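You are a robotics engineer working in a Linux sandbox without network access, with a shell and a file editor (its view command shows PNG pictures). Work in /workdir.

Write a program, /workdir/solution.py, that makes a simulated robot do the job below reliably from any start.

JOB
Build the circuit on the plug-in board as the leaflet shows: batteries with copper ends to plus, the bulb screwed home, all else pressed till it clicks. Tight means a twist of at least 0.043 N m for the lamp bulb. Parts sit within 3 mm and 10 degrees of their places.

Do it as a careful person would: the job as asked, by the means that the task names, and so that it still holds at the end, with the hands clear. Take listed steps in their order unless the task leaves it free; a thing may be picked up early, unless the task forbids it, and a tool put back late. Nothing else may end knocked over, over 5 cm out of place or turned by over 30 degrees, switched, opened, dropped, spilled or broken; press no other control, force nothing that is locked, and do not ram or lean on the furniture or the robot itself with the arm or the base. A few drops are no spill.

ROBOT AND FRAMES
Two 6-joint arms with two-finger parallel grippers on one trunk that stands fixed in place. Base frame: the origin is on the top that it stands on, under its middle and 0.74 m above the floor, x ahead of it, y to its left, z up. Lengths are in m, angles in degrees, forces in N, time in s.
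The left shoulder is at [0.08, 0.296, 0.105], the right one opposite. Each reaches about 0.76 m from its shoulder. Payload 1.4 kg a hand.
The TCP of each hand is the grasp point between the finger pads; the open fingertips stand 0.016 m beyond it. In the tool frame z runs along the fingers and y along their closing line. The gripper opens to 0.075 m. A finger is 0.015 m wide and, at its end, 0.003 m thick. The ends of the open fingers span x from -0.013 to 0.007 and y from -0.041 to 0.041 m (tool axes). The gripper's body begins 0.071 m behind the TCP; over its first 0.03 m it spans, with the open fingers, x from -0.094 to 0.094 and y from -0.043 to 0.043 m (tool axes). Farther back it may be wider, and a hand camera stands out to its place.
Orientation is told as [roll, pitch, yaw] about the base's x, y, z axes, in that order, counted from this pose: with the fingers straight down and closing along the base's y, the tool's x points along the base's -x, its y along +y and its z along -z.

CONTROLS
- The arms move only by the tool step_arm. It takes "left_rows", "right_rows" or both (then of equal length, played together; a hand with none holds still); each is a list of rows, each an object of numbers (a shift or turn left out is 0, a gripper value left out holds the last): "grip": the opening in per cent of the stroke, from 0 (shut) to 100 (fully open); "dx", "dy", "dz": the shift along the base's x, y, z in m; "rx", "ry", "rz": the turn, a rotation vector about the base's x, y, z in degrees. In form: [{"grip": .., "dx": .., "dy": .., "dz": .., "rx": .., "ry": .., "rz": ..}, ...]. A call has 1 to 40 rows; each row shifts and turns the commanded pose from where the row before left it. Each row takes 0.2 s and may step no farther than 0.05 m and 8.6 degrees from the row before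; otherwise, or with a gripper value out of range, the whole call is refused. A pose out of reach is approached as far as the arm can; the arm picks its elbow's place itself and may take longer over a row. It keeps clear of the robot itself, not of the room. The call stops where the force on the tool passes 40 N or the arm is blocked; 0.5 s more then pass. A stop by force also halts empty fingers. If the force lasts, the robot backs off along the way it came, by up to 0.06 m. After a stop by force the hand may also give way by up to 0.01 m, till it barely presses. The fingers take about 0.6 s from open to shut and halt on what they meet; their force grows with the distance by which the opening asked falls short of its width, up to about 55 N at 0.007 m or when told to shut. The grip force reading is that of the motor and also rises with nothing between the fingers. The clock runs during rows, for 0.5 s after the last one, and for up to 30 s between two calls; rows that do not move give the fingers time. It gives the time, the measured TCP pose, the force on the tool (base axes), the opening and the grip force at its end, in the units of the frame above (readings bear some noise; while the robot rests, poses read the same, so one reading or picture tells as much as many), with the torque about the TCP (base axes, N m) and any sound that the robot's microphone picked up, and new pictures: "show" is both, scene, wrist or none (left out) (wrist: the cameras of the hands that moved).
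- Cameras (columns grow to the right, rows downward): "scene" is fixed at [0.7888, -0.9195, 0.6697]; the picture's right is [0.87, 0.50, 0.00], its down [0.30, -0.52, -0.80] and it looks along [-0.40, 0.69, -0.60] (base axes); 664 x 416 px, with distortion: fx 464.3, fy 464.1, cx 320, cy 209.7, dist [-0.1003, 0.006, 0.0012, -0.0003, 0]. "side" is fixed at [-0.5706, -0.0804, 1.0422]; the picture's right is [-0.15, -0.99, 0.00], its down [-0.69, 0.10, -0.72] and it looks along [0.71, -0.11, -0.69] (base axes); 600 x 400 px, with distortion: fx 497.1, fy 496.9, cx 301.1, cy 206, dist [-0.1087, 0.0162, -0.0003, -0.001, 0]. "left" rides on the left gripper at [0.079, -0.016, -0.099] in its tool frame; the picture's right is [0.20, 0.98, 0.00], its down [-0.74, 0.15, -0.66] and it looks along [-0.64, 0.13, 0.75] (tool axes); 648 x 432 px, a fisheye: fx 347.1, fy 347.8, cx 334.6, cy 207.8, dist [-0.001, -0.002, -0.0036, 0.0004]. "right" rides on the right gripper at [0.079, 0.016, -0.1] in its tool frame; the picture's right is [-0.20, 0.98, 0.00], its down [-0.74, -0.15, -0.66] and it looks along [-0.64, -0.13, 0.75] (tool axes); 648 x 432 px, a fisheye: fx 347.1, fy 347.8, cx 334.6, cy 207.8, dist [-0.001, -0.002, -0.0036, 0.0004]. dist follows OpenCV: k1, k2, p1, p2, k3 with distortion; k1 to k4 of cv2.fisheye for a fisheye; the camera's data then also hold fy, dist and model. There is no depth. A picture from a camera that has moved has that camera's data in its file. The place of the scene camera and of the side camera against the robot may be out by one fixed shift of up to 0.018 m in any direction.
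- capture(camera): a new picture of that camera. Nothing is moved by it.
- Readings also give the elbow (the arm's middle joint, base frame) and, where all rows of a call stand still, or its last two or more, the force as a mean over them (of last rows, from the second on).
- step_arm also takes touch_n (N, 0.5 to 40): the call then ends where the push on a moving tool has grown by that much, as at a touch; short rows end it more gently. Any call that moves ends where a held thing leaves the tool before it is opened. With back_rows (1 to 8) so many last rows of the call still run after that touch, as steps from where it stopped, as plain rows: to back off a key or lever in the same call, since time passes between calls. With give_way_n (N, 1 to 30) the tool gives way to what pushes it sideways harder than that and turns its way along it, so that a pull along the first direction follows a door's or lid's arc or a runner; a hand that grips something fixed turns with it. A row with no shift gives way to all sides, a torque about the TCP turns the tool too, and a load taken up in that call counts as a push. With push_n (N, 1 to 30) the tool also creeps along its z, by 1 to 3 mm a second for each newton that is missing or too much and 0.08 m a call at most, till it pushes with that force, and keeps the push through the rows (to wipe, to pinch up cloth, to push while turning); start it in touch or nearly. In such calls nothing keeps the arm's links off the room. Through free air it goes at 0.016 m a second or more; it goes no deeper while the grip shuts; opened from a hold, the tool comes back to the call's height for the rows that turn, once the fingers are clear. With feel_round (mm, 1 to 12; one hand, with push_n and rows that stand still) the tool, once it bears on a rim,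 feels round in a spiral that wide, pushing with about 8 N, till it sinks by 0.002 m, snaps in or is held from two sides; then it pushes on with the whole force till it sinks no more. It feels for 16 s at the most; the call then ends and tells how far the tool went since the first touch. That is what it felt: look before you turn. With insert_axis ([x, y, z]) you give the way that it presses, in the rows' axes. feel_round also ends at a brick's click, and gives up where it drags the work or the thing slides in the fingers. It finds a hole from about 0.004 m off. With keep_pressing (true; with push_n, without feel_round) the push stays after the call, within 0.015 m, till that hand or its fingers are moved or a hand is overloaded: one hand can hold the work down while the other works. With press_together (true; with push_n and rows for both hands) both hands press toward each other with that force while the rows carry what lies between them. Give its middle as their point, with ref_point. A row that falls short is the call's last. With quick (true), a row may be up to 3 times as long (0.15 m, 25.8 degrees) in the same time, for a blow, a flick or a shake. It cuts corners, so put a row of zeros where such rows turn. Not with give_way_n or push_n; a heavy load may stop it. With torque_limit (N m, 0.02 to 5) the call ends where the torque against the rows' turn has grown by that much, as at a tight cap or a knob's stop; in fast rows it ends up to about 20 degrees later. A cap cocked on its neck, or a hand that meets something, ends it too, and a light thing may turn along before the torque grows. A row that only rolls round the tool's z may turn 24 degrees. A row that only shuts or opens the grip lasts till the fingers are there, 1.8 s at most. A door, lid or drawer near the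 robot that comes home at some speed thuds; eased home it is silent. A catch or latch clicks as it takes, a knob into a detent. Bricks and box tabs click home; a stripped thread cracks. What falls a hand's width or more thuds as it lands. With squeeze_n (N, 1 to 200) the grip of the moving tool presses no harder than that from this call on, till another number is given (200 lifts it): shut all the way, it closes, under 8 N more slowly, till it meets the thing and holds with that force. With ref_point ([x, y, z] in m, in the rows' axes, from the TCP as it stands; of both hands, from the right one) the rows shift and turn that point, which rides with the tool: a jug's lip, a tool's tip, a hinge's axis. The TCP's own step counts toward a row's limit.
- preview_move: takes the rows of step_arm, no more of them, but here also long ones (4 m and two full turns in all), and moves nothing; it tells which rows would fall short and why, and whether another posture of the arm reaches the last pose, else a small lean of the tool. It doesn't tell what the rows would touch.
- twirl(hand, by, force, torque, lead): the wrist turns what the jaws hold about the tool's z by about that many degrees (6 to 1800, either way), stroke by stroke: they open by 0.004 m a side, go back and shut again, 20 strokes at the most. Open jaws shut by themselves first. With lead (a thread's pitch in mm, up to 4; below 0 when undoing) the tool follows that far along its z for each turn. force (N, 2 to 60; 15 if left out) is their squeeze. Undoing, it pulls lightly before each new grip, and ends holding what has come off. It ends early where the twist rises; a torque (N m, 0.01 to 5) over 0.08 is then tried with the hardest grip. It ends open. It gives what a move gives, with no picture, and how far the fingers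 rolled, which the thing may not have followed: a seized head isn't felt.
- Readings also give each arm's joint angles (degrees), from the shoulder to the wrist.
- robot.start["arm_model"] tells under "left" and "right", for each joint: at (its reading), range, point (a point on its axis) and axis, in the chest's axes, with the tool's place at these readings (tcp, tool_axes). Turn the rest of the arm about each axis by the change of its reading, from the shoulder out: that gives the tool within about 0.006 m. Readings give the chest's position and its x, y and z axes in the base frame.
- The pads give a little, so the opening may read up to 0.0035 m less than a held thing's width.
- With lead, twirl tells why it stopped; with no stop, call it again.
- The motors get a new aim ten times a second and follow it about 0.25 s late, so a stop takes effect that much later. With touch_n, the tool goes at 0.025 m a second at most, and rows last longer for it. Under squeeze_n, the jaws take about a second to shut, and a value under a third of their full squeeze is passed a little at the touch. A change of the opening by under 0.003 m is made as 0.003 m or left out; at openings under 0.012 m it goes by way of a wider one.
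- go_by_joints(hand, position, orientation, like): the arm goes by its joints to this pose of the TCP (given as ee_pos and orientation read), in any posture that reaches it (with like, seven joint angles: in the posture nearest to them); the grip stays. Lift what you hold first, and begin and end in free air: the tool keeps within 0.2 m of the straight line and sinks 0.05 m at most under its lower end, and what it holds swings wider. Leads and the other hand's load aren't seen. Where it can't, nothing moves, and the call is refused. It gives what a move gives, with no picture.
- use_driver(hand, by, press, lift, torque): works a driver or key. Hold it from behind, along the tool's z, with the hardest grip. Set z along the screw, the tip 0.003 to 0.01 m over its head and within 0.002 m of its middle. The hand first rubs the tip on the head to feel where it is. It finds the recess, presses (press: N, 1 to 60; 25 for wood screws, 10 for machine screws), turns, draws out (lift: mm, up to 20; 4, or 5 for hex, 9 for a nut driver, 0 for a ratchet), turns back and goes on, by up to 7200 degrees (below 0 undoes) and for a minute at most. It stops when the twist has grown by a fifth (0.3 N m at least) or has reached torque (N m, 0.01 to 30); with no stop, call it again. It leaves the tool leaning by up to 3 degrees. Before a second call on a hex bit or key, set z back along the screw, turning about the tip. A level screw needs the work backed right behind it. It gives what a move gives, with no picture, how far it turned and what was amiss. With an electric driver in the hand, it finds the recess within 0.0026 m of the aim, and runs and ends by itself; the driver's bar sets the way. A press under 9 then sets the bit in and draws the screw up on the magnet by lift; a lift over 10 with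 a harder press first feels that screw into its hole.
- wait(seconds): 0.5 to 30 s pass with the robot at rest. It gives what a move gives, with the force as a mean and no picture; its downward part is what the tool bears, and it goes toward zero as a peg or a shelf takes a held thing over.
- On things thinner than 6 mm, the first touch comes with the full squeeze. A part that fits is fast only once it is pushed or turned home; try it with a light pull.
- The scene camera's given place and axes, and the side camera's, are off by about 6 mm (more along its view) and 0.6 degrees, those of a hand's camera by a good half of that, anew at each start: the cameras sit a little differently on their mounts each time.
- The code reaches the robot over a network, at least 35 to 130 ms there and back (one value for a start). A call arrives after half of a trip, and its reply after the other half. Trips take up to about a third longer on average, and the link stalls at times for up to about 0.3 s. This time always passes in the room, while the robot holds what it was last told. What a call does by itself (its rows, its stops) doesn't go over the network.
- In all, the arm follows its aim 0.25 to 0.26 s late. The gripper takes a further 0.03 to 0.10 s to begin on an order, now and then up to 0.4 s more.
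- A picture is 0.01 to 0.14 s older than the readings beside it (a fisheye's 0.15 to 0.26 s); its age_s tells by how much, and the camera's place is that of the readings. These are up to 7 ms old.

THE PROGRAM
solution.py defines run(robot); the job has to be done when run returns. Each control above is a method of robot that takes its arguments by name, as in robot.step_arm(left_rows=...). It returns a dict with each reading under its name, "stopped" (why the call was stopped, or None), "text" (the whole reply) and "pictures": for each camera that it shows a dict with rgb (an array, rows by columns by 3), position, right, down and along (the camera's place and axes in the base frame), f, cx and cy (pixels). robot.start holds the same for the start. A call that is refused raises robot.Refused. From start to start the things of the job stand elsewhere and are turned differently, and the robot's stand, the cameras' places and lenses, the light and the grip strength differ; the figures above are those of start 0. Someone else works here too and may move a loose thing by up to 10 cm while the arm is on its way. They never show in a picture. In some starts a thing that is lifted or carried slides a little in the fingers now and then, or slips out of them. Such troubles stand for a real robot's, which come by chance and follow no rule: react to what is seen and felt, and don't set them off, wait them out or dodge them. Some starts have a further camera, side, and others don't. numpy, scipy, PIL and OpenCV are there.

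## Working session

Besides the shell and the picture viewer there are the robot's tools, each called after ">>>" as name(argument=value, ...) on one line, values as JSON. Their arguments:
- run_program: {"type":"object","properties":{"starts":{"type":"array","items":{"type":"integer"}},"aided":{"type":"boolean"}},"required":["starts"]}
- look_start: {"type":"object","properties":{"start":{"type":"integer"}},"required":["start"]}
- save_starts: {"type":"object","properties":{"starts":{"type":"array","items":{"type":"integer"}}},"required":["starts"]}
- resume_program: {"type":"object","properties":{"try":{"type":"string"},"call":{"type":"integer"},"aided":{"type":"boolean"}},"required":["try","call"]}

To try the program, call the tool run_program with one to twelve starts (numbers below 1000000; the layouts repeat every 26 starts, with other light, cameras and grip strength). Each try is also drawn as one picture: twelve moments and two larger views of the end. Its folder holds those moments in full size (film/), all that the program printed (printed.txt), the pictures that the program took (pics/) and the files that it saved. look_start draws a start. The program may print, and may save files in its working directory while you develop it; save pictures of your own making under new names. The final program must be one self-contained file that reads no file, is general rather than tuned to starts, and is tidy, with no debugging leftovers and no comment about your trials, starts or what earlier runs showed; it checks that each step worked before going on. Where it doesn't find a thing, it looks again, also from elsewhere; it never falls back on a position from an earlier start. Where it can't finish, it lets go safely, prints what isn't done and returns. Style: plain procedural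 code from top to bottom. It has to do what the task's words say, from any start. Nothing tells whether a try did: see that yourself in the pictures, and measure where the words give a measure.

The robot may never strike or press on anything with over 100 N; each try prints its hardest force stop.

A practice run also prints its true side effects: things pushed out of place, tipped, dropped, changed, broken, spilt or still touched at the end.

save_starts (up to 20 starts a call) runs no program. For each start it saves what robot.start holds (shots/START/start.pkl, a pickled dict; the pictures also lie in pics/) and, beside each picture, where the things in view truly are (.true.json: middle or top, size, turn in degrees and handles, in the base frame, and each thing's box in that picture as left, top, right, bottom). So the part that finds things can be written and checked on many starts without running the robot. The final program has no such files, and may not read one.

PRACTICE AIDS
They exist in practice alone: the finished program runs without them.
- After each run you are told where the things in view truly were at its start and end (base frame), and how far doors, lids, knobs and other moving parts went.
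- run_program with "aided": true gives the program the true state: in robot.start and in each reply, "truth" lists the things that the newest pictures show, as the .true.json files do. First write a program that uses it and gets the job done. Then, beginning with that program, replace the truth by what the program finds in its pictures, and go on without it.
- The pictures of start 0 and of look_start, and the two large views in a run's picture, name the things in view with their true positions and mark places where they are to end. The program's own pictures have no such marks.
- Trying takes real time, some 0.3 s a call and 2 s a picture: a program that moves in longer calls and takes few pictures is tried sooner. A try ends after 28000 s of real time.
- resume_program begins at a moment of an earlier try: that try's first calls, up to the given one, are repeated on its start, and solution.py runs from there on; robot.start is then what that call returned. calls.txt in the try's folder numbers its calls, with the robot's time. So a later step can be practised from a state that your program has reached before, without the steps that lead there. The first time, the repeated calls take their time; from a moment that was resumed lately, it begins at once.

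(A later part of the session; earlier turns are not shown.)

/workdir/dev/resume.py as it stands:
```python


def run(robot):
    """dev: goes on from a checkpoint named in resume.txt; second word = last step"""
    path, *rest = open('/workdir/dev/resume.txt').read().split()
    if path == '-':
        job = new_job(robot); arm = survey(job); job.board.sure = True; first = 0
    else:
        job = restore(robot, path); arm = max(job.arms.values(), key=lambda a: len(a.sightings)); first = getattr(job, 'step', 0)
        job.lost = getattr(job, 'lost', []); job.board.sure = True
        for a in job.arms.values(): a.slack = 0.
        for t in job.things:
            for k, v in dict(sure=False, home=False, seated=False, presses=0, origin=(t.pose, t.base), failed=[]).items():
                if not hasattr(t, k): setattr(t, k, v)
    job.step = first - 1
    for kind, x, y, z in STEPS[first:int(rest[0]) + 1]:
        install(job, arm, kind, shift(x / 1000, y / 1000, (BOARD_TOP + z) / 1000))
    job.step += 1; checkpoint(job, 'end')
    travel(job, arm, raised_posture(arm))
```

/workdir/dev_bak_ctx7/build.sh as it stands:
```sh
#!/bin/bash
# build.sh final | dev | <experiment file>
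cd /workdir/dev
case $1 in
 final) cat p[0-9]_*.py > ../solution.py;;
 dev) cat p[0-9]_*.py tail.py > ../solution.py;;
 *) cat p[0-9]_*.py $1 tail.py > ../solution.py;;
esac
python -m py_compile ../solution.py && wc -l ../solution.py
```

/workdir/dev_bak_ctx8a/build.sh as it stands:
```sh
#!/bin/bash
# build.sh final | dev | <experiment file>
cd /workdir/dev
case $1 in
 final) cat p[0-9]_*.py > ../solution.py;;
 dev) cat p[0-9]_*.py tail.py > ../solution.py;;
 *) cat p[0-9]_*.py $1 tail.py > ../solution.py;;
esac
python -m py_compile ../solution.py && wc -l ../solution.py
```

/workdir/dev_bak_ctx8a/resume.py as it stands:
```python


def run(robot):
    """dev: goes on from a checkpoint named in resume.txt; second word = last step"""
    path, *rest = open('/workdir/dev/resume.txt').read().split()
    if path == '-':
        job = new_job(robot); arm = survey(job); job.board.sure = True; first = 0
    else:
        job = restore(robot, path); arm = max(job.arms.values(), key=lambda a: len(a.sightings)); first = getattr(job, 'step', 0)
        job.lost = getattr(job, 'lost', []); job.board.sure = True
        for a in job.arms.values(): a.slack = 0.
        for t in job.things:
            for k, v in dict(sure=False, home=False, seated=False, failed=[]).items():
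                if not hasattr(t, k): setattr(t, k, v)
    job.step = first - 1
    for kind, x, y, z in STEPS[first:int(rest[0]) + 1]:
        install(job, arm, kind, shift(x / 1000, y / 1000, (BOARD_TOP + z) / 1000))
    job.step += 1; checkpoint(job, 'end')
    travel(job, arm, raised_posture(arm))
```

```bash
cd /workdir; ls dev; wc -l dev/p*.py; cat dev/build.sh dev/build2.sh dev/resume.txt dev/drop.txt
```

```text
__pycache__
ba.py
build.sh
build2.sh
cal6.py
cam.py
drop.py
drop.txt
dv.py
e1.py
e10.py
e11.py
e12.py
e2.py
e3.py
e4.py
e5.py
e6.py
e7.py
e8.py
e9.py
ebase.py
ed.py
em.py
kin.py
nn.sh
p1_geometry.py
p2_shapes.py
p3_vision.py
p4_finding.py
p5_moving.py
p6_looking.py
p7_gripping.py
p8_handling.py
p9a_strays.py
p9b_job.py
resume.py
resume.txt
t1.py
t10.py
t11.py
t12.py
t13.py
t14.py
t15.py
t16.py
t17.py
t18.py
t19.py
t2.py
t20.py
t21.py
t22.py
t23.py
t24.py
t25.py
t26.py
t27.py
t28.py
t29.py
t3.py
t30.py
t31.py
t32.py
t33.py
t34.py
t35.py
t36.py
t37.py
t38.py
t39.py
t4.py
t40.py
t41.py
t42.py
t5.py
t6.py
t7.py
t8.py
t9.py
tail.py
v.py
wraps.py
x_base.py
x_two.py
  135 dev/p1_geometry.py
  121 dev/p2_shapes.py
  197 dev/p3_vision.py
  108 dev/p4_finding.py
  271 dev/p5_moving.py
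  288 dev/p6_looking.py
  104 dev/p7_gripping.py
  223 dev/p8_handling.py
  126 dev/p9a_strays.py
   85 dev/p9b_job.py
 1658 total
#!/bin/bash
# build.sh final | dev | <experiment file>
cd /workdir/dev
case $1 in
 final) cat p[0-9]*_*.py > ../solution.py;;
 dev) cat p[0-9]*_*.py tail.py > ../solution.py;;
 *) cat p[0-9]*_*.py $1 tail.py > ../solution.py;;
esac
python -m py_compile ../solution.py && wc -l ../solution.py
#!/bin/bash
cd /workdir/dev; cat p[0-9]*_*.py resume.py drop.py tail.py > ../solution.py; python -m py_compile ../solution.py
024_start118/cp_step0.pkl 4
{0:['mid'],1:['hover'],2:['lift'],3:['mid'],4:['hover']}
```

```bash
cd /workdir/dev; cat p1_*.py p2_*.py
```

```text
"""Builds the plug-in circuit of the leaflet.

Every thing is modelled by convex solids.  Its pose is found by fitting the outlines of these solids to the
pictures.  The arm is calibrated on the board, and each grip and each insertion is aimed with the hand's camera.
Poses are 4 x 4 matrices in the base frame; lengths are in m and angles in degrees unless a comment says otherwise.
"""
from itertools import chain, product
from types import SimpleNamespace

import cv2
import numpy as np
from scipy.ndimage import distance_transform_edt
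from scipy.optimize import least_squares
from scipy.spatial import ConvexHull
from scipy.spatial.transform import Rotation


class Trouble(Exception):
    """A step that can't be finished."""


# ---------------------------------------------------------------- poses

def shift(x=0.0, y=0.0, z=0.0):
    pose = np.eye(4)
    pose[:3, 3] = x, y, z
    return pose


def turn(axis, degrees):
    c, s = np.cos(np.radians(degrees)), np.sin(np.radians(degrees))
    i, j = {"x": (1, 2), "y": (2, 0), "z": (0, 1)}[axis]
    pose = np.eye(4)
    pose[i, i], pose[i, j], pose[j, i], pose[j, j] = c, -s, s, c
    return pose


def inverse(pose):
    out = np.eye(4)
    out[:3, :3] = pose[:3, :3].T
    out[:3, 3] = -pose[:3, :3].T @ pose[:3, 3]
    return out


def carry(pose, points):
    return np.asarray(points, float) @ pose[:3, :3].T + pose[:3, 3]


def from_vector(vector):
    """The pose of a shift (m) and a rotation vector (rad)."""
    pose = shift(*vector[:3])
    pose[:3, :3] = cv2.Rodrigues(np.array(vector[3:6], float))[0]
    return pose


def to_vector(pose):
    return np.r_[pose[:3, 3], Rotation.from_matrix(pose[:3, :3]).as_rotvec()]


def difference(start, end):
    """Shift and rotation vector from one pose to another, in the base's axes."""
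    return np.r_[end[:3, 3] - start[:3, 3], Rotation.from_matrix(end[:3, :3] @ start[:3, :3].T).as_rotvec()]


def nudged(pose, step):
    """The pose after a step as given by difference()."""
    out = from_vector(np.r_[0, 0, 0, step[3:]]) @ pose
    out[:3, 3] = pose[:3, 3] + step[:3]
    return out


def apart(a, b):
    """Distance and angle between two poses."""
    step = difference(a, b)
    return np.linalg.norm(step[:3]), np.degrees(np.linalg.norm(step[3:]))


def heading(pose):
    return np.degrees(np.arctan2(pose[1, 0], pose[0, 0]))


def spread(x, y, z, about_x, about_y, about_z):
    """Standard deviations of a pose, from mm and degrees."""
    return np.r_[np.array([x, y, z]) / 1000, np.radians([about_x, about_y, about_z])]


# ---------------------------------------------------------------- the arm

SIDE = {"left": 1.0, "right": -1.0}
JOINT_LOW = np.array([-148.0, -88, 2, -88, 2, -118])
JOINT_HIGH = np.array([173.0, 118, 175, 88, 178, 118])
UPPER_ARM, FOREARM, WRIST, WRIST_TO_TCP = 0.264, (0.245, 0.06), 0.074, (0.044, 0.0, 0.1663)
FINGERS_DOWN = turn("y", 180)
STROKE = 0.075


def arm_foot(hand):
    return np.array([0.06, 0.3 * SIDE[hand], 0.105])


def arm_frames(hand, q):
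    """Frames of the shoulder, the elbow, the forearm's end, the wrist and the TCP."""
    s = -SIDE[hand]
    shoulder = shift(*arm_foot(hand)) @ turn("z", s * q[0]) @ shift(0.02) @ turn("y", q[1])
    elbow = shoulder @ shift(z=UPPER_ARM) @ turn("y", q[2] - 90)
    forearm = elbow @ shift(FOREARM[0], 0, FOREARM[1]) @ turn("y", q[3])
    wrist = forearm @ shift(WRIST) @ turn("z", s * (90 - q[4]))
    return shoulder, elbow, forearm, wrist, wrist @ turn("x", s * q[5]) @ turn("y", 90) @ shift(*WRIST_TO_TCP)


def tool_pose(hand, q):
    return arm_frames(hand, q)[-1]


def joint_angles(hand, pose):
    """The joint angles that give this pose with the elbow up; None if it lies too far."""
    s = -SIDE[hand]
    wrist = carry(pose, -np.array(WRIST_TO_TCP)) - arm_foot(hand)
    bearing = np.degrees(np.arctan2(wrist[1], wrist[0]))
    local = turn("z", -bearing) @ pose
    pitch = np.degrees(np.arctan2(-local[2, 2], local[0, 2]))
    swing = np.degrees(np.arcsin(np.clip(local[1, 2], -1, 1)))
    rest = turn("z", -swing) @ turn("y", -pitch) @ local
    roll = np.degrees(np.arctan2(rest[2, 1], rest[1, 1]))
    out = np.hypot(wrist[0], wrist[1]) - 0.02 - WRIST * np.cos(np.radians(pitch))
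    up = wrist[2] + WRIST * np.sin(np.radians(pitch))
    forearm = np.hypot(*FOREARM)
    cosine = (out * out + up * up - UPPER_ARM ** 2 - forearm ** 2) / (2 * UPPER_ARM * forearm)
    if abs(cosine) > 1:
        return None
    bend = np.arccos(cosine)
    lift = np.degrees(np.arctan2(out, up) - np.arctan2(forearm * np.sin(bend), UPPER_ARM + forearm * cosine))
    elbow = np.degrees(bend + np.arctan2(FOREARM[1], FOREARM[0]))
    return np.array([s * bearing, lift, elbow, pitch - lift - elbow + 90, 90 - s * swing, s * roll])


# ---------------------------------------------------------------- the shapes of things (sizes in mm)

COLOURS = {"table": (130, 104, 86), "wood": (158, 126, 86), "white": (236, 237, 240), "black": (48, 48, 48),
           "brass": (195, 165, 105), "gold": (150, 115, 25), "steel": (145, 145, 148), "glass": (205, 200, 190),
           "red": (150, 46, 44), "yellow": (172, 146, 29), "green": (45, 95, 38), "blue": (35, 63, 122),
           "teal": (46, 124, 130), "copper": (197, 122, 55), "orange": (208, 114, 42), "hand": (52, 50, 50),
           "paper": (205, 205, 203)}


def solid(points, colour, printed=False, gloss=0.0):
    """A convex solid round these points.

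    A printed one is seen but is in nobody's way.  Faces seen at a cosine under gloss mirror what lies behind them.
    """
    points = np.array(points, float) / 1000
    hull = ConvexHull(points)
    ends, sides = [], []
    for face, neighbours in enumerate(hull.neighbors):
        for corner, other in enumerate(neighbours):
            if other > face and hull.equations[face, :3] @ hull.equations[other, :3] < 0.9999:
                ends.append(points[np.delete(hull.simplices[face], corner)])
                sides.append(hull.equations[[face, other], :3])
    middle = (points.min(0) + points.max(0)) / 2
    planes = hull.equations[np.unique(hull.equations.round(6) + 0.0, axis=0, return_index=True)[1]]
    return SimpleNamespace(planes=planes, ends=np.array(ends), sides=np.array(sides), colour=colour, printed=printed,
                           gloss=gloss, corners=points[hull.vertices], middle=middle, width=np.median(np.ptp(points, axis=0)),
                           radius=np.linalg.norm(points - middle, axis=1).max())


def box(length, width, low, high, colour, x=0, y=0, printed=False):
    return solid([(x + a * length / 2, y + b * width / 2, z) for a in (-1, 1) for b in (-1, 1) for z in (low, high)],
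                 colour, printed)


def lathe(profile, colour, x=0, y=0, lying=False, printed=False):
    """A round solid from (diameter, height) pairs, about z or, lying, about x."""
    angles = np.radians(np.arange(0, 360, 18))
    points = np.array([(x + d / 2 * np.cos(a), y + d / 2 * np.sin(a), z) for d, z in profile for a in angles])
    return solid(points[:, [2, 0, 1]] if lying else points, colour, printed)


def rod(diameter, low, high, colour, **where):
    return lathe([(diameter, low), (diameter, high)], colour, **where)


BOARD_TOP, HOLDER_TOP, TRAY_TOP, BODY = 22, 26, 12, 19.5
SOCKETS = [(68, 69), (48, 23), (-48, 23), (48, -23), (-48, -23), (48, -69), (-48, -69)]
CLIPS = [(-74, 69), (-12, 69)]


def board_shape():
    top = BOARD_TOP
    shape = [box(240, 190, top - 15, top, "white"), box(236, 186, 0, top - 15, "black")]
    wires = [(2, 140, x, 0) for x in (-108, 108)] + [(30, 2, 35, 69), (22, 2, 97, 69)]
    wires += [(length, 2, x, y) for y in (23, -23, -69) for length, x in ((42, -87), (60, 0), (42, 87))]
    shape += [box(length, width, top, top + 0.02, "black", x, y, True) for length, width, x, y in wires]
    for x, y in SOCKETS:
        for end in (-15, 15):
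            shape.append(rod(9.6, top, top + 0.04, "brass", x=x + end, y=y, printed=True))
            shape.append(rod(3.4, top, top + 0.06, "black", x=x + end, y=y, printed=True))
    for x, y in CLIPS:
        shape += [box(a, b, top, top + 0.02, "red", x + 20, y - 18, True) for a, b in ((10, 1.6), (1.6, 10))]
        shape.append(box(10, 1.6, top, top + 0.02, "black", x - 20, y - 18, True))
        for end in (-1, 1):
            shape.append(box(5, 21, top, top + 4.4, "black", x + 18 * end, y))
            shape += [box(5, 3, top, top + 11, "black", x + 18 * end, y + side) for side in (-9, 9)]
            shape.append(box(2, 10, top, top + 17.5, "steel", x + 26.5 * end, y))
    return shape


def block_shape(colour, *on_top):
    corners = np.array([(a, b, c) for a in (-1, 1) for b in (-1, 1) for c in (-1, 1)])
    bevelled = [corners * ((25, 11, BODY / 2) - 1.8 * (1 - face)) + (0, 0, BODY / 2) for face in np.eye(3)]
    return [solid(np.vstack(bevelled), colour, gloss=0.2), *on_top, *(rod(4, -12, 0, "brass", x=x) for x in (-15, 15))]


def propeller_shape():
    rim = [(4, 2.2), (14.3, 6.2), (20.8, 8.6), (26.4, 6.5), (28.2, 3.2)]
    blade = [(x, side * y, z + 0.3 * side * y) for x, y in rim for side in (-1, 1) for z in (4.5, 5.5)]
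    return [rod(14.6, 0, 21.8, "orange")] + [solid(carry(turn("z", a), blade), "orange") for a in (0, 120, 240)]


def bulb_shape():
    glass = [(9.3, 12), (18, 20), (20.4, 25.3), (19.8, 29), (17.2, 32), (12.4, 34.6), (4, 36)]
    return [lathe(glass, "glass"), lathe([(4, 0.5), (9.7, 3), (9.7, 12)], "steel")]


SHAPES = {
    "board": board_shape(),
    "leaflet": [solid([(x, y, z) for x in (-210, 210) for y, z in ((-96, 0), (90, 265), (-92, 0), (94, 263))], "paper")],
    "large holder": [box(144, 144, 0, HOLDER_TOP, "wood")],
    "small holder": [box(144, 144, 0, HOLDER_TOP, "wood")],
    "battery holder": [box(70, 90, 0, TRAY_TOP, "wood")] + [box(5, 22, TRAY_TOP, 21, "wood", x, y)
                                                            for x in (-16, 16) for y in (-22, 22)],
    "bulb holder": [box(70, 110, 0, TRAY_TOP, "wood"), rod(22, TRAY_TOP, 21, "wood", y=-36)],
    "switch": block_shape("red", rod(16.4, BODY, 22.5, "steel"), rod(11.2, BODY, 28.4, "black")),
    "lamp": block_shape("yellow", rod(16.6, BODY, 30.5, "gold")),
    "motor": block_shape("blue", rod(19.6, BODY, 43, "steel"), rod(3.2, 43, 56, "steel")),
    "buzzer": block_shape("green", rod(19.6, BODY, 28.2, "black"), rod(3.8, 28.2, 28.5, "steel", printed=True)),
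    "link": block_shape("black", box(35.6, 4.2, BODY, BODY + 0.4, "gold", printed=True)),
    "battery": [rod(13.8, -24.3, 11, "teal", lying=True), rod(13.8, 11, 24.3, "copper", lying=True)],
    "bulb": bulb_shape(),
    "propeller": propeller_shape(),
}

SEATS = {"large holder": [("lamp", -40, -40, 26), ("switch", 40, -40, 26), ("link", -40, 40, 26), ("link", 40, 40, 26)],
         "small holder": [("motor", -35, 0, 26), ("link", 35, -45, 26), ("buzzer", 35, 45, 26)],
         "battery holder": [("battery", 0, -21, 23), ("battery", 0, 23, 23)],
         "bulb holder": [("bulb", 0, -36, 12), ("propeller", 0, 18, 12)], "board": [], "leaflet": []}

FINGER = [[(x, y, z) for z, near, far, thick in levels for x in (near, far) for y in (0, thick)]
          for levels in ([(15.5, 6, -4, 2), (-10, 7, -21, 7)], [(-10, 7, -21, 7), (-51, 7, -47, 25), (-68, 7, -47, 25)])]
FINGERS = {side: [solid(np.array(part) * (1, side, 1), "hand") for part in FINGER] for side in (-1, 1)}
PALM = [box(66, 130, -110, -62, "hand", x=-25)]


def hand_shapes(tool, gap):
    """The gripper as a list of (pose, shape)."""
    return [(tool @ shift(y=side * gap / 2), FINGERS[side]) for side in (-1, 1)] + [(tool, PALM)]
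```

```bash
cd /workdir/dev; cat p3_*.py p4_*.py
```

```text
# ---------------------------------------------------------------- seeing

NAMES = list(COLOURS)
SHINY = ("steel", "brass", "gold")
SHADING = 0.4  # weight of brightness against hue
FAINT = 0.11  # colours whose tones differ by less are much alike


def tone(rgb):
    """Colour in coordinates whose differences don't depend on the light's strength or cast."""
    mix = np.array([[SHADING / 3] * 3, [0.5, -0.5, 0], [0.25, 0.25, -0.5]], np.float32)
    return np.log(np.asarray(rgb, np.float32) + 15) @ mix.T


TONES = tone([COLOURS[name] for name in NAMES])


def given_pose(picture):
    u, _, v = np.linalg.svd(np.c_[picture["right"], picture["down"], picture["along"]])
    pose = shift(*picture["position"])
    pose[:3, :3] = u @ v
    return pose


def make_view(picture, pose, hand=()):
    rgb = picture["rgb"].astype(np.float32)
    return SimpleNamespace(rgb=rgb, tone=tone(cv2.GaussianBlur(rgb, (0, 0), 0.7)), pose=pose, hand=list(hand),
                           focal=np.array([picture["f"], picture["fy"]]), size=np.array(rgb.shape[1::-1]),
                           centre=np.array([picture["cx"], picture["cy"]]), dist=np.array(picture["dist"], float),
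                           fisheye=picture["model"] == "fisheye")


def project(view, points):
    """Pixels of points of the base frame; far outside the picture for points that the lens can't see."""
    x, y, z = np.moveaxis(carry(inverse(view.pose), points), -1, 0)
    k, r = view.dist, np.hypot(x, y) + 1e-9
    angle = np.arctan2(r, z)
    if view.fisheye:
        a = angle ** 2
        scale = angle * (1 + a * (k[0] + a * (k[1] + a * (k[2] + a * k[3])))) / r
        u, v = x * scale, y * scale
    else:
        x, y = x / np.maximum(z, 1e-3), y / np.maximum(z, 1e-3)
        a = x * x + y * y
        scale = 1 + a * (k[0] + a * (k[1] + a * k[4]))
        u = x * scale + 2 * k[2] * x * y + k[3] * (a + 2 * x * x)
        v = y * scale + 2 * k[3] * x * y + k[2] * (a + 2 * y * y)
    return np.where((angle < (1.35 if view.fisheye else 0.95))[..., None],
                    np.stack([u, v], -1) * view.focal + view.centre, -1e4)


def sight_lines(view, pixels):
    lens = np.array([[view.focal[0], 0, view.centre[0]], [0, view.focal[1], view.centre[1]], [0, 0, 1]])
    undistort = cv2.fisheye.undistortPoints if view.fisheye else cv2.undistortPoints
    flat = undistort(np.array(pixels, float).reshape(-1, 1, 2), lens, view.dist)[:, 0]
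    lines = np.c_[flat, np.ones(len(flat))]
    return lines / np.linalg.norm(lines, axis=1)[:, None] @ view.pose[:3, :3].T


def on_level(view, pixel, height):
    line = sight_lines(view, pixel)[0]
    return view.pose[:3, 3] + line * (height - view.pose[2, 3]) / min(line[2], -1e-3)


def in_picture(view, pixels, border=0):
    return ((pixels >= border) & (pixels <= view.size - 1 - border)).all(-1)


def sample(image, pixels):
    grid = np.ascontiguousarray(pixels.reshape(len(pixels), -1, 2), np.float32)
    values = cv2.remap(image, grid, None, cv2.INTER_LINEAR, borderMode=cv2.BORDER_REPLICATE)
    return values.reshape(pixels.shape[:-1] + image.shape[2:])


def cast(origin, lines, scene):
    """Distance and colour of the first solid that each line meets; the table where it meets none."""
    distance, colour = np.full(len(lines), 9.0), np.zeros(len(lines), int)
    for pose, shape in scene:
        start, way = carry(inverse(pose), origin), lines @ pose[:3, :3]
        for part in shape:
            to_middle = part.middle - start
            near = np.flatnonzero(to_middle @ to_middle - (way @ to_middle) ** 2 < part.radius ** 2)
            if len(near):
                slope = way[near] @ part.planes[:, :3].T + 1e-12
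                cut = -(part.planes[:, :3] @ start + part.planes[:, 3]) / slope
                enter, leave = np.where(slope < 0, cut, -9).max(1), np.where(slope > 0, cut, 9).min(1)
                hit = (enter < leave) & (enter > 0) & (enter < distance[near])
                distance[near[hit]], colour[near[hit]] = enter[hit], NAMES.index(part.colour)
    return distance, colour


def outline(view, group, others=(), spacing=3.0):
    """Points on the visible borders between the colours of a group of (pose, shape), among other such things."""
    eye = view.pose[:3, 3]
    points, ways, outward, colours, mirrored = [], [], [], [], []
    for pose, shape in group:
        local_eye = carry(inverse(pose), eye)
        for part in shape:
            distance = np.linalg.norm(local_eye - part.middle)
            if part.printed and part.width * view.focal[0] < 1.8 * distance:
                continue
            facing = np.einsum("esk,ek->es", part.sides, local_eye - part.ends[:, 0]) / distance
            rim = (facing[:, 0] > part.gloss) != (facing[:, 1] > part.gloss)
            first, along = part.ends[rim, 0], part.ends[rim, 1] - part.ends[rim, 0]
            length = np.linalg.norm(along, axis=1)
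            steps = length * view.focal[0] / np.linalg.norm(local_eye - first - along / 2, axis=1) / spacing
            total = np.r_[0, np.cumsum(steps)]
            marks = np.arange(0.5, total[-1])
            edge = np.searchsorted(total, marks) - 1
            local = first[edge] + along[edge] * ((marks - total[edge]) / steps[edge])[:, None]
            points.append(carry(pose, local))
            ways.append(along[edge] / length[edge, None] @ pose[:3, :3].T)
            outward.append((local - part.corners.mean(0)) @ pose[:3, :3].T)
            colours.append(np.full(len(edge), NAMES.index(part.colour)))
            mirrored.append(facing[rim].min(1)[edge] > 0)
    points, ways, outward, colours, mirrored = (np.concatenate(a) for a in (points, ways, outward, colours, mirrored))
    pixels = project(view, points)
    normals = (project(view, points + 1e-4 * ways) - pixels)[:, ::-1] * (1, -1)
    normals /= np.linalg.norm(normals, axis=1)[:, None] + 1e-12
    normals *= np.sign(((project(view, points + 0.01 * outward) - pixels) * normals).sum(1))[:, None]
    keep = in_picture(view, pixels, 3)
    points, pixels, normals, colours, mirrored = (a[keep] for a in (points, pixels, normals, colours, mirrored))
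    behind, keep = colours, np.zeros(len(points), bool)
    if len(points):
        probes = pixels[:, None] + normals[:, None] * np.array([-0.4, 1.0, -4, 4, 9])[:, None]
        depth, seen = cast(eye, sight_lines(view, probes), [*group, *others, *view.hand])
        depth, seen = depth.reshape(-1, 5) - np.linalg.norm(points - eye, axis=1)[:, None], seen.reshape(-1, 5)
        behind = np.where(mirrored, seen[:, 4], seen[:, 1])
        keep = (seen[:, 0] == colours) & (depth[:, :2].min(1) > -0.006) & (seen[:, :4] != NAMES.index("hand")).all(1)
        keep &= np.linalg.norm(TONES[colours] - TONES[behind], axis=1) > (0.01 if view.fisheye else FAINT)
    return SimpleNamespace(points=points[keep], pixels=pixels[keep], normals=normals[keep], colours=colours[keep],
                           step=(TONES[colours] - TONES[behind])[keep])


def agreement(border, inner, outer):
    """How well pairs of tones across each border point show the expected step, from 0 to about 1.

    Between colours that are much alike, shading decides the step, so any step will do.
    """
    size = np.linalg.norm(border.step, axis=1)[:, None]
    found = inner - outer
    whole = np.linalg.norm(found, axis=2)
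    along = np.einsum("nkc,nc->nk", found, border.step / size)
    across = np.sqrt(np.maximum(whole ** 2 - along ** 2, 0))
    return np.where(size > FAINT, np.maximum(along - 0.5 * across, 0) / size, whole / 0.18)


def find_edges(view, border, reach):
    """Offset along each normal to the best edge within reach, and that edge's strength."""
    offsets = np.arange(-reach - 1.5, reach + 1.6, 0.5)
    line = border.pixels[:, None] + border.normals[:, None] * offsets[:, None]
    aside = border.normals[:, None, ::-1] * (1, -1)
    tones = sum(sample(view.tone, line + k * aside) for k in (-1, 0, 1)) / 3
    strength = agreement(border, tones[:, :-6], tones[:, 6:])
    best = (strength * np.exp(-0.3 * (offsets[3:-3] / reach) ** 2)).argmax(1)
    rows, offset = np.arange(len(best)), offsets[best + 3]
    window = np.arange(-2, 2.1, 0.5)
    for _ in range(2):
        line = border.pixels[:, None] + border.normals[:, None] * (offset[:, None] + window)[..., None]
        rgb = sum(sample(view.rgb, line + k * aside) for k in (-1, 0, 1))
        way = rgb[:, :3].sum(1) - rgb[:, -3:].sum(1)
        slope = np.maximum(np.einsum("nkc,nc->nk", rgb[:, :-1] - rgb[:, 1:], way), 0) ** 2 + 1e-9
        offset = offset + slope @ (window[1:] - 0.25) / slope.sum(1)
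    return offset, strength[rows, best]


def fit(view, pose, members, doubt, others=(), reaches=(8, 5, 3, 2), expected=None):
    """Fits a rigid group of (offset, shape) to the picture, from a pose with this doubt in its own axes.

    Gives the pose, the share of the outline that was found, the number of outline points and the information matrix.
    """
    expected = pose if expected is None else expected
    result = SimpleNamespace(pose=pose, share=0.0, count=0, information=np.zeros((6, 6)))
    for reach in reaches:
        border = outline(view, [(pose @ offset, shape) for offset, shape in members], others)
        if len(border.points) < 8:
            return result
        offset, strength = find_edges(view, border, reach)
        goal = (border.pixels * border.normals).sum(1) + offset
        local = carry(inverse(pose), border.points)
        trust = np.clip((strength - 0.15) / 0.3, 0, 1)

        def misses(trial):
            return (project(view, carry(trial, local)) * border.normals).sum(1) - goal

        slopes = np.stack([misses(pose @ from_vector(1e-5 * axis)) - misses(pose) for axis in np.eye(6)], 1) / 1e-5
        for width in np.geomspace(reach, max(0.5, reach / 5), 5):
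            miss = misses(pose)
            weight = trust / (1 + (miss / width) ** 2) ** 2 / max(1.0, reach / 3) ** 2
            information = slopes.T @ (slopes * weight[:, None])
            pull = slopes.T @ (weight * miss) + to_vector(inverse(expected) @ pose) / doubt ** 2
            pose = pose @ from_vector(-np.linalg.solve(information + np.diag(doubt ** -2.0), pull))
        found = (trust > 0.3) & (abs(misses(pose)) < 1.2)
        result = SimpleNamespace(pose=pose, share=found.mean(), count=len(found), information=information)
    return result



# ---------------------------------------------------------------- finding things anywhere on the table

CELL = 0.005
TABLE = np.stack(np.meshgrid(np.arange(-0.2, 0.95, CELL), np.arange(-0.95, 0.95, CELL), indexing="ij"), -1)
ON_TABLE = spread(10, 10, 0.3, 0.2, 0.2, 6)


def likeness(tones, colour):
    """How much each tone looks like this colour, from 0 to 1; the hue has to suit better than the saturation."""
    light, *chroma = TONES[NAMES.index(colour)]
    saturation = np.hypot(*chroma)
    a, b = chroma / saturation if saturation > 0.01 else (0, 1)
    tolerance = 0.07 if colour == "black" else 0.035
    misses = [(tones[..., 0] - light) / (0.08 if colour == "white" else 0.16),
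              (tones[..., 1] * a + tones[..., 2] * b - saturation) / (tolerance + 0.3 * saturation),
              (tones[..., 1] * b - tones[..., 2] * a) / (tolerance + (0.35 if colour == "green" else 0.1) * saturation)]
    return np.exp(-0.5 * sum(miss ** 2 for miss in misses)).astype(np.float32)


def scattered(points, count):
    chosen, distance = [], np.linalg.norm(points - points.mean(0), axis=1)
    for _ in range(count):
        chosen.append(points[distance.argmax()])
        distance = np.minimum(distance, np.linalg.norm(points - chosen[-1], axis=1))
    return chosen


def probes(members):
    """Points of the top of a group, and of the table round it, by colour."""
    corners = np.vstack([carry(offset, part.corners) for offset, shape in members for part in shape])
    axes = [np.arange(low - 0.016, high + 0.017, 0.002) for low, high in zip(corners.min(0), corners.max(0))]
    ground = np.stack(np.meshgrid(axes[0], axes[1], [0], indexing="ij"), -1)[:, :, 0]
    distance, seen = cast(np.array([0, 0, 5]), np.reshape(ground - (0, 0, 5), (-1, 3)) / 5, members)
    bare = (seen == 0).reshape(ground.shape[:2])
    heights = (5 - distance).reshape(bare.shape)[tuple(distance_transform_edt(bare, return_indices=True)[1])]
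    points = (ground + np.where(bare & (heights < 0.04), 0, heights)[..., None] * (0, 0, 1)).reshape(-1, 3)
    by_colour = {}
    for index in np.unique(seen):
        inside = cv2.erode(np.uint8(seen == index).reshape(ground.shape[:2]), np.ones((4, 4), np.uint8)).ravel() > 0
        if inside.sum() > 3 and NAMES[index] not in SHINY:
            by_colour[NAMES[index]] = scattered(points[inside], 30)
    return by_colour


def candidates(view, members, count, near=None, within=0.15):
    """The poses on the table at which the picture's colours suit a group best."""
    margin, layers, terms = 64, {}, []
    coarse = np.stack(np.meshgrid(*(np.arange(1.5, side, 4) for side in view.size)), -1)
    hidden = cast(view.pose[:3, 3], sight_lines(view, coarse), view.hand)[1].reshape(coarse.shape[:2])
    hidden = cv2.resize(np.uint8(hidden), tuple(view.size), interpolation=cv2.INTER_NEAREST) > 0
    for colour, points in probes(members).items():
        likely = 1 - likeness(view.tone, members[0][1][0].colour) if colour == "table" else likeness(view.tone, colour)
        likely[hidden] = 0.35
        for x, y, z in points:
            level = round(z / 0.008) * 0.008
            if (colour, level) not in layers:
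                pixels = project(view, np.dstack([TABLE, np.full(TABLE.shape[:2], level)]))
                layer = np.where(in_picture(view, pixels), sample(likely, pixels), 0.35).astype(np.float32)
                layers[colour, level] = np.pad(layer, margin)
            terms.append((layers[colour, level], (x, y, 0)))
    rows, columns = TABLE.shape[:2]
    yaws = np.arange(0, 360, 10)
    score = np.zeros((len(yaws), rows, columns), np.float32)
    for k, yaw in enumerate(yaws):
        cells = np.round(carry(turn("z", yaw), [point for _, point in terms]) / CELL).astype(int) + margin
        for (layer, _), (i, j, _) in zip(terms, cells):
            score[k] += layer[i:i + rows, j:j + columns]
    if near is not None:
        score *= np.linalg.norm(TABLE - near[:2], axis=2) < within
    poses = []
    for _ in range(count):
        k, i, j = np.unravel_index(score.argmax(), score.shape)
        poses.append(shift(*TABLE[i, j]) @ turn("z", yaws[k]))
        score[np.arange(k - 2, k + 3) % len(yaws), max(i - 4, 0):i + 5, max(j - 4, 0):j + 5] = 0
    return poses


def aligned(view, pose, members, others=(), span=30):
    """The pose, moved across the line of sight to where the outline suits the picture best."""
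    border = outline(view, [(pose @ offset, shape) for offset, shape in members], others, spacing=4)
    if len(border.points) < 8:
        return pose
    steps = np.linspace(-span, span, 2 * min(span, 20) + 1)
    moves = np.stack(np.meshgrid(steps, steps), -1).reshape(-1, 2)
    pixels, across = border.pixels[:, None] + moves, 2.5 * border.normals[:, None]
    score = np.minimum(agreement(border, sample(view.tone, pixels - across), sample(view.tone, pixels + across)), 0.7)
    middle, eye = border.points.mean(0), view.pose[:3, 3]
    line = sight_lines(view, project(view, middle) + moves[score.mean(0).argmax()])[0]
    return shift(*(eye + line * np.linalg.norm(middle - eye) - middle)) @ pose


def colour_match(view, pose, members, others=()):
    """The mean share, over a group's main colours, of pixels that show the colour expected there."""
    group = [(pose @ offset, shape) for offset, shape in members]
    corners = project(view, np.vstack([carry(at, part.corners) for at, shape in group for part in shape]))
    low, high = np.maximum(corners.min(0), 0), np.minimum(corners.max(0), view.size - 1)
    if (high <= low).any():
        return 0.0
    pixels = np.stack(np.meshgrid(*np.linspace(low, high, 50).T), -1).reshape(-1, 2)
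    lines = sight_lines(view, pixels)
    distance, seen = cast(view.pose[:3, 3], lines, group)
    seen[cast(view.pose[:3, 3], lines, [*others, *view.hand])[0] < distance] = 0
    tones = sample(view.tone, pixels)
    shares = [(likeness(tones[seen == index], NAMES[index]) > 0.1).mean() for index in np.unique(seen)
              if index and NAMES[index] not in SHINY and (seen == index).sum() > 60]
    return np.mean(shares) if shares else 0.0
```

```bash
cd /workdir/dev; cat p5_*.py
```

```text
# ---------------------------------------------------------------- what is known of the robot and the table

# Doubts about an arm: joint offsets (deg), lean of its foot (rad), camera mount (m, rad), sag (deg per m of lever).
ARM_DOUBT = np.r_[1, 2, 2, 2, 3, 3, 0.02, 0.02, spread(3, 3, 3, 0.4, 0.4, 0.4), 2, 2, 4, 4]
MAST = [rod(110, 0, 110, "hand"), rod(60, 0, 900, "hand")]
OTHER_ARM = [box(100, 110, -110, 310, "hand")], [box(350, 100, -40, 110, "hand", x=125)], [box(200, 140, -250, 20, "hand")]


def new_thing(job, kind, pose, base=None):
    """A thing whose pose is counted from its base, which is another thing, an arm's tool or None for the table."""
    job.things.append(SimpleNamespace(kind=kind, pose=pose, base=base, origin=(pose, base), sure=False, seated=False,
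                                      home=False, presses=0, failed=[]))
    return job.things[-1]


def forget(job, thing):
    job.things = [other for other in job.things if other is not thing]


def lose(job, part, reason):
    """Notes that a part has to be looked for, and gives the trouble to raise."""
    put(part, place(part), None)
    part.seated = part.home = False
    forget(job, part)
    job.lost.append(part)
    return Trouble(f"the {part.kind} {reason}")


def place(thing):
    return thing.pose if thing.base is None else place(thing.base) @ thing.pose


def put(thing, pose, base):
    thing.pose, thing.base = pose if base is None else inverse(place(base)) @ pose, base


def family(job, thing):
    return [thing] + [member for child in job.things if child.base is thing for member in family(job, child)]


def group(job, thing):
    """A thing and all that it carries, as (offset, shape)."""
    return [(inverse(place(thing)) @ place(member), SHAPES[member.kind]) for member in family(job, thing)]


def scene(job, without=()):
    return [(place(thing), SHAPES[thing.kind]) for thing in job.things if not any(thing is other for other in without)]


def held(job, arm):
    return [thing for thing in job.things if thing.base is arm]


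def read_tool(reading, hand):
    pose = shift(*reading[hand + "_ee_pos"])
    pose[:3, :3] = Rotation.from_euler("xyz", reading[hand + "_orientation"], degrees=True).as_matrix()
    return pose @ FINGERS_DOWN


def foot_lean(hand, errors):
    return shift(*arm_foot(hand)) @ from_vector([0, 0, 0, errors[6], errors[7], 0]) @ shift(*-arm_foot(hand))


def joint_errors(hand, q, errors):
    """By how much the joints truly stand off their readings."""
    *joints, tool = arm_frames(hand, q)
    weight = carry(tool, (-0.03, 0, -0.1))
    axes = [joint[:3, 1] for joint in joints[:3]] + [joints[3][:3, 2] * SIDE[hand]]
    levers = [axis[1] * (weight - joint[:3, 3])[0] - axis[0] * (weight - joint[:3, 3])[1]
              for axis, joint in zip(axes, joints)]
    return errors[:6] + np.r_[0, errors[14:] * levers, 0]


def true_tool(hand, q, errors):
    return foot_lean(hand, errors) @ tool_pose(hand, q + joint_errors(hand, q, errors))


def posture(arm, pose, margin=3.0):
    """The joint readings at which the tool truly has this pose; None if it is out of reach."""
    q = joint_angles(arm.hand, inverse(foot_lean(arm.hand, arm.errors)) @ pose)
    if q is None:
        return None
    q = q - joint_errors(arm.hand, q - arm.errors[:6], arm.errors)
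    return q if (q > JOINT_LOW + margin).all() and (q < JOINT_HIGH - margin).all() and q[2] > 26 + margin else None


def take_reading(job, reading):
    for arm in job.arms.values():
        arm.read = read_tool(reading, arm.hand)
        arm.q = joint_angles(arm.hand, arm.read)
        if arm.q is None:
            arm.q = np.delete(reading[arm.hand + "_joint angles"], 2)
        arm.pose, arm.gap = true_tool(arm.hand, arm.q, arm.errors), reading[arm.hand + "_finger_gap"]
    job.reading = reading
    return reading


def new_job(robot):
    job = SimpleNamespace(robot=robot, things=[], lost=[], arms={}, landmarks=0, sounds="",
                          cameras={name: given_pose(picture) for name, picture in robot.start["pictures"].items()
                                   if name not in SIDE})
    for hand in SIDE:
        mount = inverse(read_tool(robot.start, hand)) @ given_pose(robot.start["pictures"][hand])
        job.arms[hand] = SimpleNamespace(hand=hand, base=None, errors=np.zeros(len(ARM_DOUBT)), mount=mount,
                                         sightings=[], slack=0.0)
    take_reading(job, robot.start)
    for arm in job.arms.values():
        arm.aim = arm.q
    return job


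# ---------------------------------------------------------------- keeping clear

def line_of(start, end, count, radius):
    return np.c_[np.linspace(start, end, count), np.full(count, radius)]


# Balls (x, y, z, radius) that cover one finger, and the rest of the hand, in the tool's frame.
FINGER_BALLS = np.vstack([line_of((5, 1, 14.5), (5, 3, -10), 8, 1.5), line_of((-3, 1, 14.5), (-19, 3, -10), 8, 1.5),
                          line_of((0, 2, 4), (-6, 4, -10), 4, 2.5), line_of((3, 5, -15), (0, 17, -51), 7, 5),
                          line_of((-19, 5, -15), (-41, 17, -51), 7, 5), line_of((-4, 15, -64), (-84, 15, -64), 6, 13)]) / 1000
FINGERTIPS = np.flatnonzero(np.tile(FINGER_BALLS[:, 2], 2) > 0)
HAND_BALLS = np.vstack([line_of((-44, -45, -92), (-44, 45, -92), 4, 26), line_of((-44, 0, -112), (-44, 0, -166), 3, 42),
                        line_of((0, 0, -115), (70, 0, -105), 5, 12), line_of((80, -14, -103), (80, 14, -103), 2, 14)]) / 1000


def balls(arm, q, gap, load=()):
    """Centres and radii of balls that cover the hand, its load of (offset, shape) and the forearm."""
    _, elbow, forearm, wrist, tool = (foot_lean(arm.hand, arm.errors) @ frame
                                      for frame in arm_frames(arm.hand, q + arm.errors[:6]))
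    finger = FINGER_BALLS + (0, gap / 2, 0, 0)
    hand = np.vstack([finger, finger * (1, -1, 1, 1), HAND_BALLS - (0, 0, 0, arm.slack)] +
                     [np.c_[carry(offset, part.corners[::4]), np.zeros(len(part.corners[::4]))]
                      for offset, shape in load for part in shape])
    hand[:, :3] = carry(tool, hand[:, :3])
    return hand, np.vstack([line_of(elbow[:3, 3], forearm[:3, 3], 5, 0.06), [*wrist[:3, 3], 0.055]]), elbow[:3, 3]


def obstacles(job, arm, without=()):
    """The faces of all that this arm must not touch, and the index of the first face of each solid."""
    other = job.arms["left" if arm.hand == "right" else "right"]
    solids = scene(job, [*without, *held(job, arm)]) + [(np.eye(4), MAST)]
    shoulder, elbow, *_ = arm_frames(other.hand, other.q)
    solids += zip((shoulder, elbow, other.pose), OTHER_ARM)
    planes = [part.planes @ inverse(pose) for pose, shape in solids for part in shape if not part.printed]
    return np.vstack(planes), np.cumsum([0] + [len(faces) for faces in planes[:-1]])


def distances(walls, points):
    planes, firsts = walls
    return np.maximum.reduceat(points @ planes[:, :3].T + planes[:, 3], firsts, axis=1).min(1)


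def clearance(walls, arm, q, gap, load=(), grace=0.0):
    """The room between the arm and all else; the fingertips count as so much smaller as the grace."""
    hand, forearm, elbow = balls(arm, q, gap, load)
    hand[FINGERTIPS, 3] -= grace
    both, foot = np.vstack([hand, forearm]), arm_foot(arm.hand)
    own = np.vstack([np.linspace(foot * (1, 1, 0), foot, 4), np.linspace(foot, elbow, 8)])
    return min((np.minimum(distances(walls, both[:, :3]), both[:, 2]) - both[:, 3]).min(),
               (np.linalg.norm(hand[:, None, :3] - own, axis=2).min(1) - hand[:, 3]).min() - 0.035)


def route(job, arm, goal):
    """Postures by which the arm gets to the goal without coming closer to anything than it has to."""
    walls, load = obstacles(job, arm), [(thing.pose, SHAPES[thing.kind]) for thing in held(job, arm)]
    ends = [(q, clearance(walls, arm, q, arm.gap, load)) for q in (arm.q, goal)]

    def free(a, b, berth):
        steps = np.linspace(a, b, int(abs(b - a).max() / 2.5) + 3)[1:-1]
        for q in steps[np.argsort(abs(np.linspace(-1, 1, len(steps))))]:
            wanted = min(berth, *(room - 0.002 + 0.0006 * abs(q - end).max() for end, room in ends))
            if clearance(walls, arm, q, arm.gap, load) < wanted:
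                return False
        return True

    def raised(q, lift, fold):
        return np.clip(q - np.array([0, lift + fold, -1.3 * fold, 0.3 * fold, 0, 0]), JOINT_LOW + 4, JOINT_HIGH - 4)

    choices = [[]]
    for lift, fold in ((5, 0), (10, 0), (5, 10), (18, 0), (10, 20), (30, 0), (20, 35), (45, 10)):
        choices += [[raised((arm.q + goal) / 2, lift, fold)], [raised(arm.q, lift, fold), raised(goal, lift, fold)]]
    high = [np.r_[q[0], -25, 115, 60, 90, q[5]] for q in (arm.q, goal)]
    choices += [high, [raised(arm.q, 15, 5), *high, raised(goal, 15, 5)]]
    random = np.random.default_rng(0)
    for berth in (0.025, 0.014, 0.006):
        for path in ([arm.q, *vias, goal] for vias in choices):
            if all(free(a, b, berth) for a, b in zip(path, path[1:])):
                return path[1:]
        trees = [[arm.q]], [[goal]]
        for _ in range(0 if berth > 0.02 else 250):
            q = arm.q + random.random() * (goal - arm.q) + random.normal((0, -5, 0, 0, 0, 0), (6, 15, 15, 15, 15, 30))
            q = np.clip(q, np.maximum(JOINT_LOW + 4, (-180, -45, 30, -90, 0, -180)), JOINT_HIGH - 4)
            for tree in trees:
                path = min(tree, key=lambda path: abs(path[-1] - q).max())
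                tree += [path + [q]] if free(path[-1], q, berth) else []
            if trees[0][-1][-1] is trees[1][-1][-1]:
                return trees[0][-1][1:] + trees[1][-1][-2::-1]
    return None


# ---------------------------------------------------------------- moving

def rows_between(poses):
    steps = [difference(a, b) for a, b in zip(poses, poses[1:])]
    return [dict(zip(("dx", "dy", "dz", "rx", "ry", "rz"), map(float, np.r_[step[:3], np.degrees(step[3:])])))
            for step in steps]


def play(job, arm, rows, **options):
    """Runs rows, notes what is heard, and tells whether they ran to their end."""
    for first in range(0, len(rows), 40):
        reading = take_reading(job, job.robot.step_arm(**{arm.hand + "_rows": rows[first:first + 40]}, **options))
        job.sounds += str(reading.get("heard") or "")
        if reading["stopped"]:
            arm.aim = arm.q
        for part in held(job, arm):
            if arm.gap < 0.006 or "left the tool" in str(reading["stopped"]):
                raise lose(job, part, "slipped out")
        if reading["stopped"]:
            return False
    return True


def move(job, arm, *postures, pace=0.012, touching=False, **options):
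    """Moves straight in the joints through these postures, by so many m a row; tells whether nothing stopped it.

    The rows start from the arm's aim: where it is when free, which makes up for its lag, or where it would be
    if it weren't touching something.
    """
    poses, start = [tool_pose(arm.hand, arm.aim)], arm.aim
    for goal in postures:
        if goal is None:
            raise Trouble("a place is out of reach")
        for count in range(1, 200):
            leg = [tool_pose(arm.hand, q) for q in np.linspace(start, goal, count + 1)]
            if (np.max([apart(a, b) for a, b in zip(leg, leg[1:])], axis=0) < (pace, 8)).all():
                break
        poses, start = poses + leg[1:], goal
    arrived = play(job, arm, rows_between(poses) + [{}], **options)
    arm.aim = start if arrived and touching else arm.q
    return arrived


def travel(job, arm, goal):
    """Takes the arm to a posture by a free way."""
    path = None if goal is None else route(job, arm, goal)
    if path is None:
        raise Trouble("there is no free way")
    if not move(job, arm, *path, pace=0.04):
        raise Trouble("the arm was stopped on its way")


def slide(job, arm, pose, **options):
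    return move(job, arm, posture(arm, pose, -5.0), **options)


def open_to(job, arm, gap):
    play(job, arm, [{"grip": float(np.clip(100 * gap / STROKE, 0, 100))}])


def raised_posture(arm):
    """The arm drawn up over its foot, where it hides nothing and is in nobody's way."""
    return np.r_[arm.q[0], -15, 45, 80, 90, 0]


def bearing_of(arm, point):
    way = point[:2] - arm_foot(arm.hand)[:2]
    return np.degrees(np.arctan2(way[1], way[0]))
```

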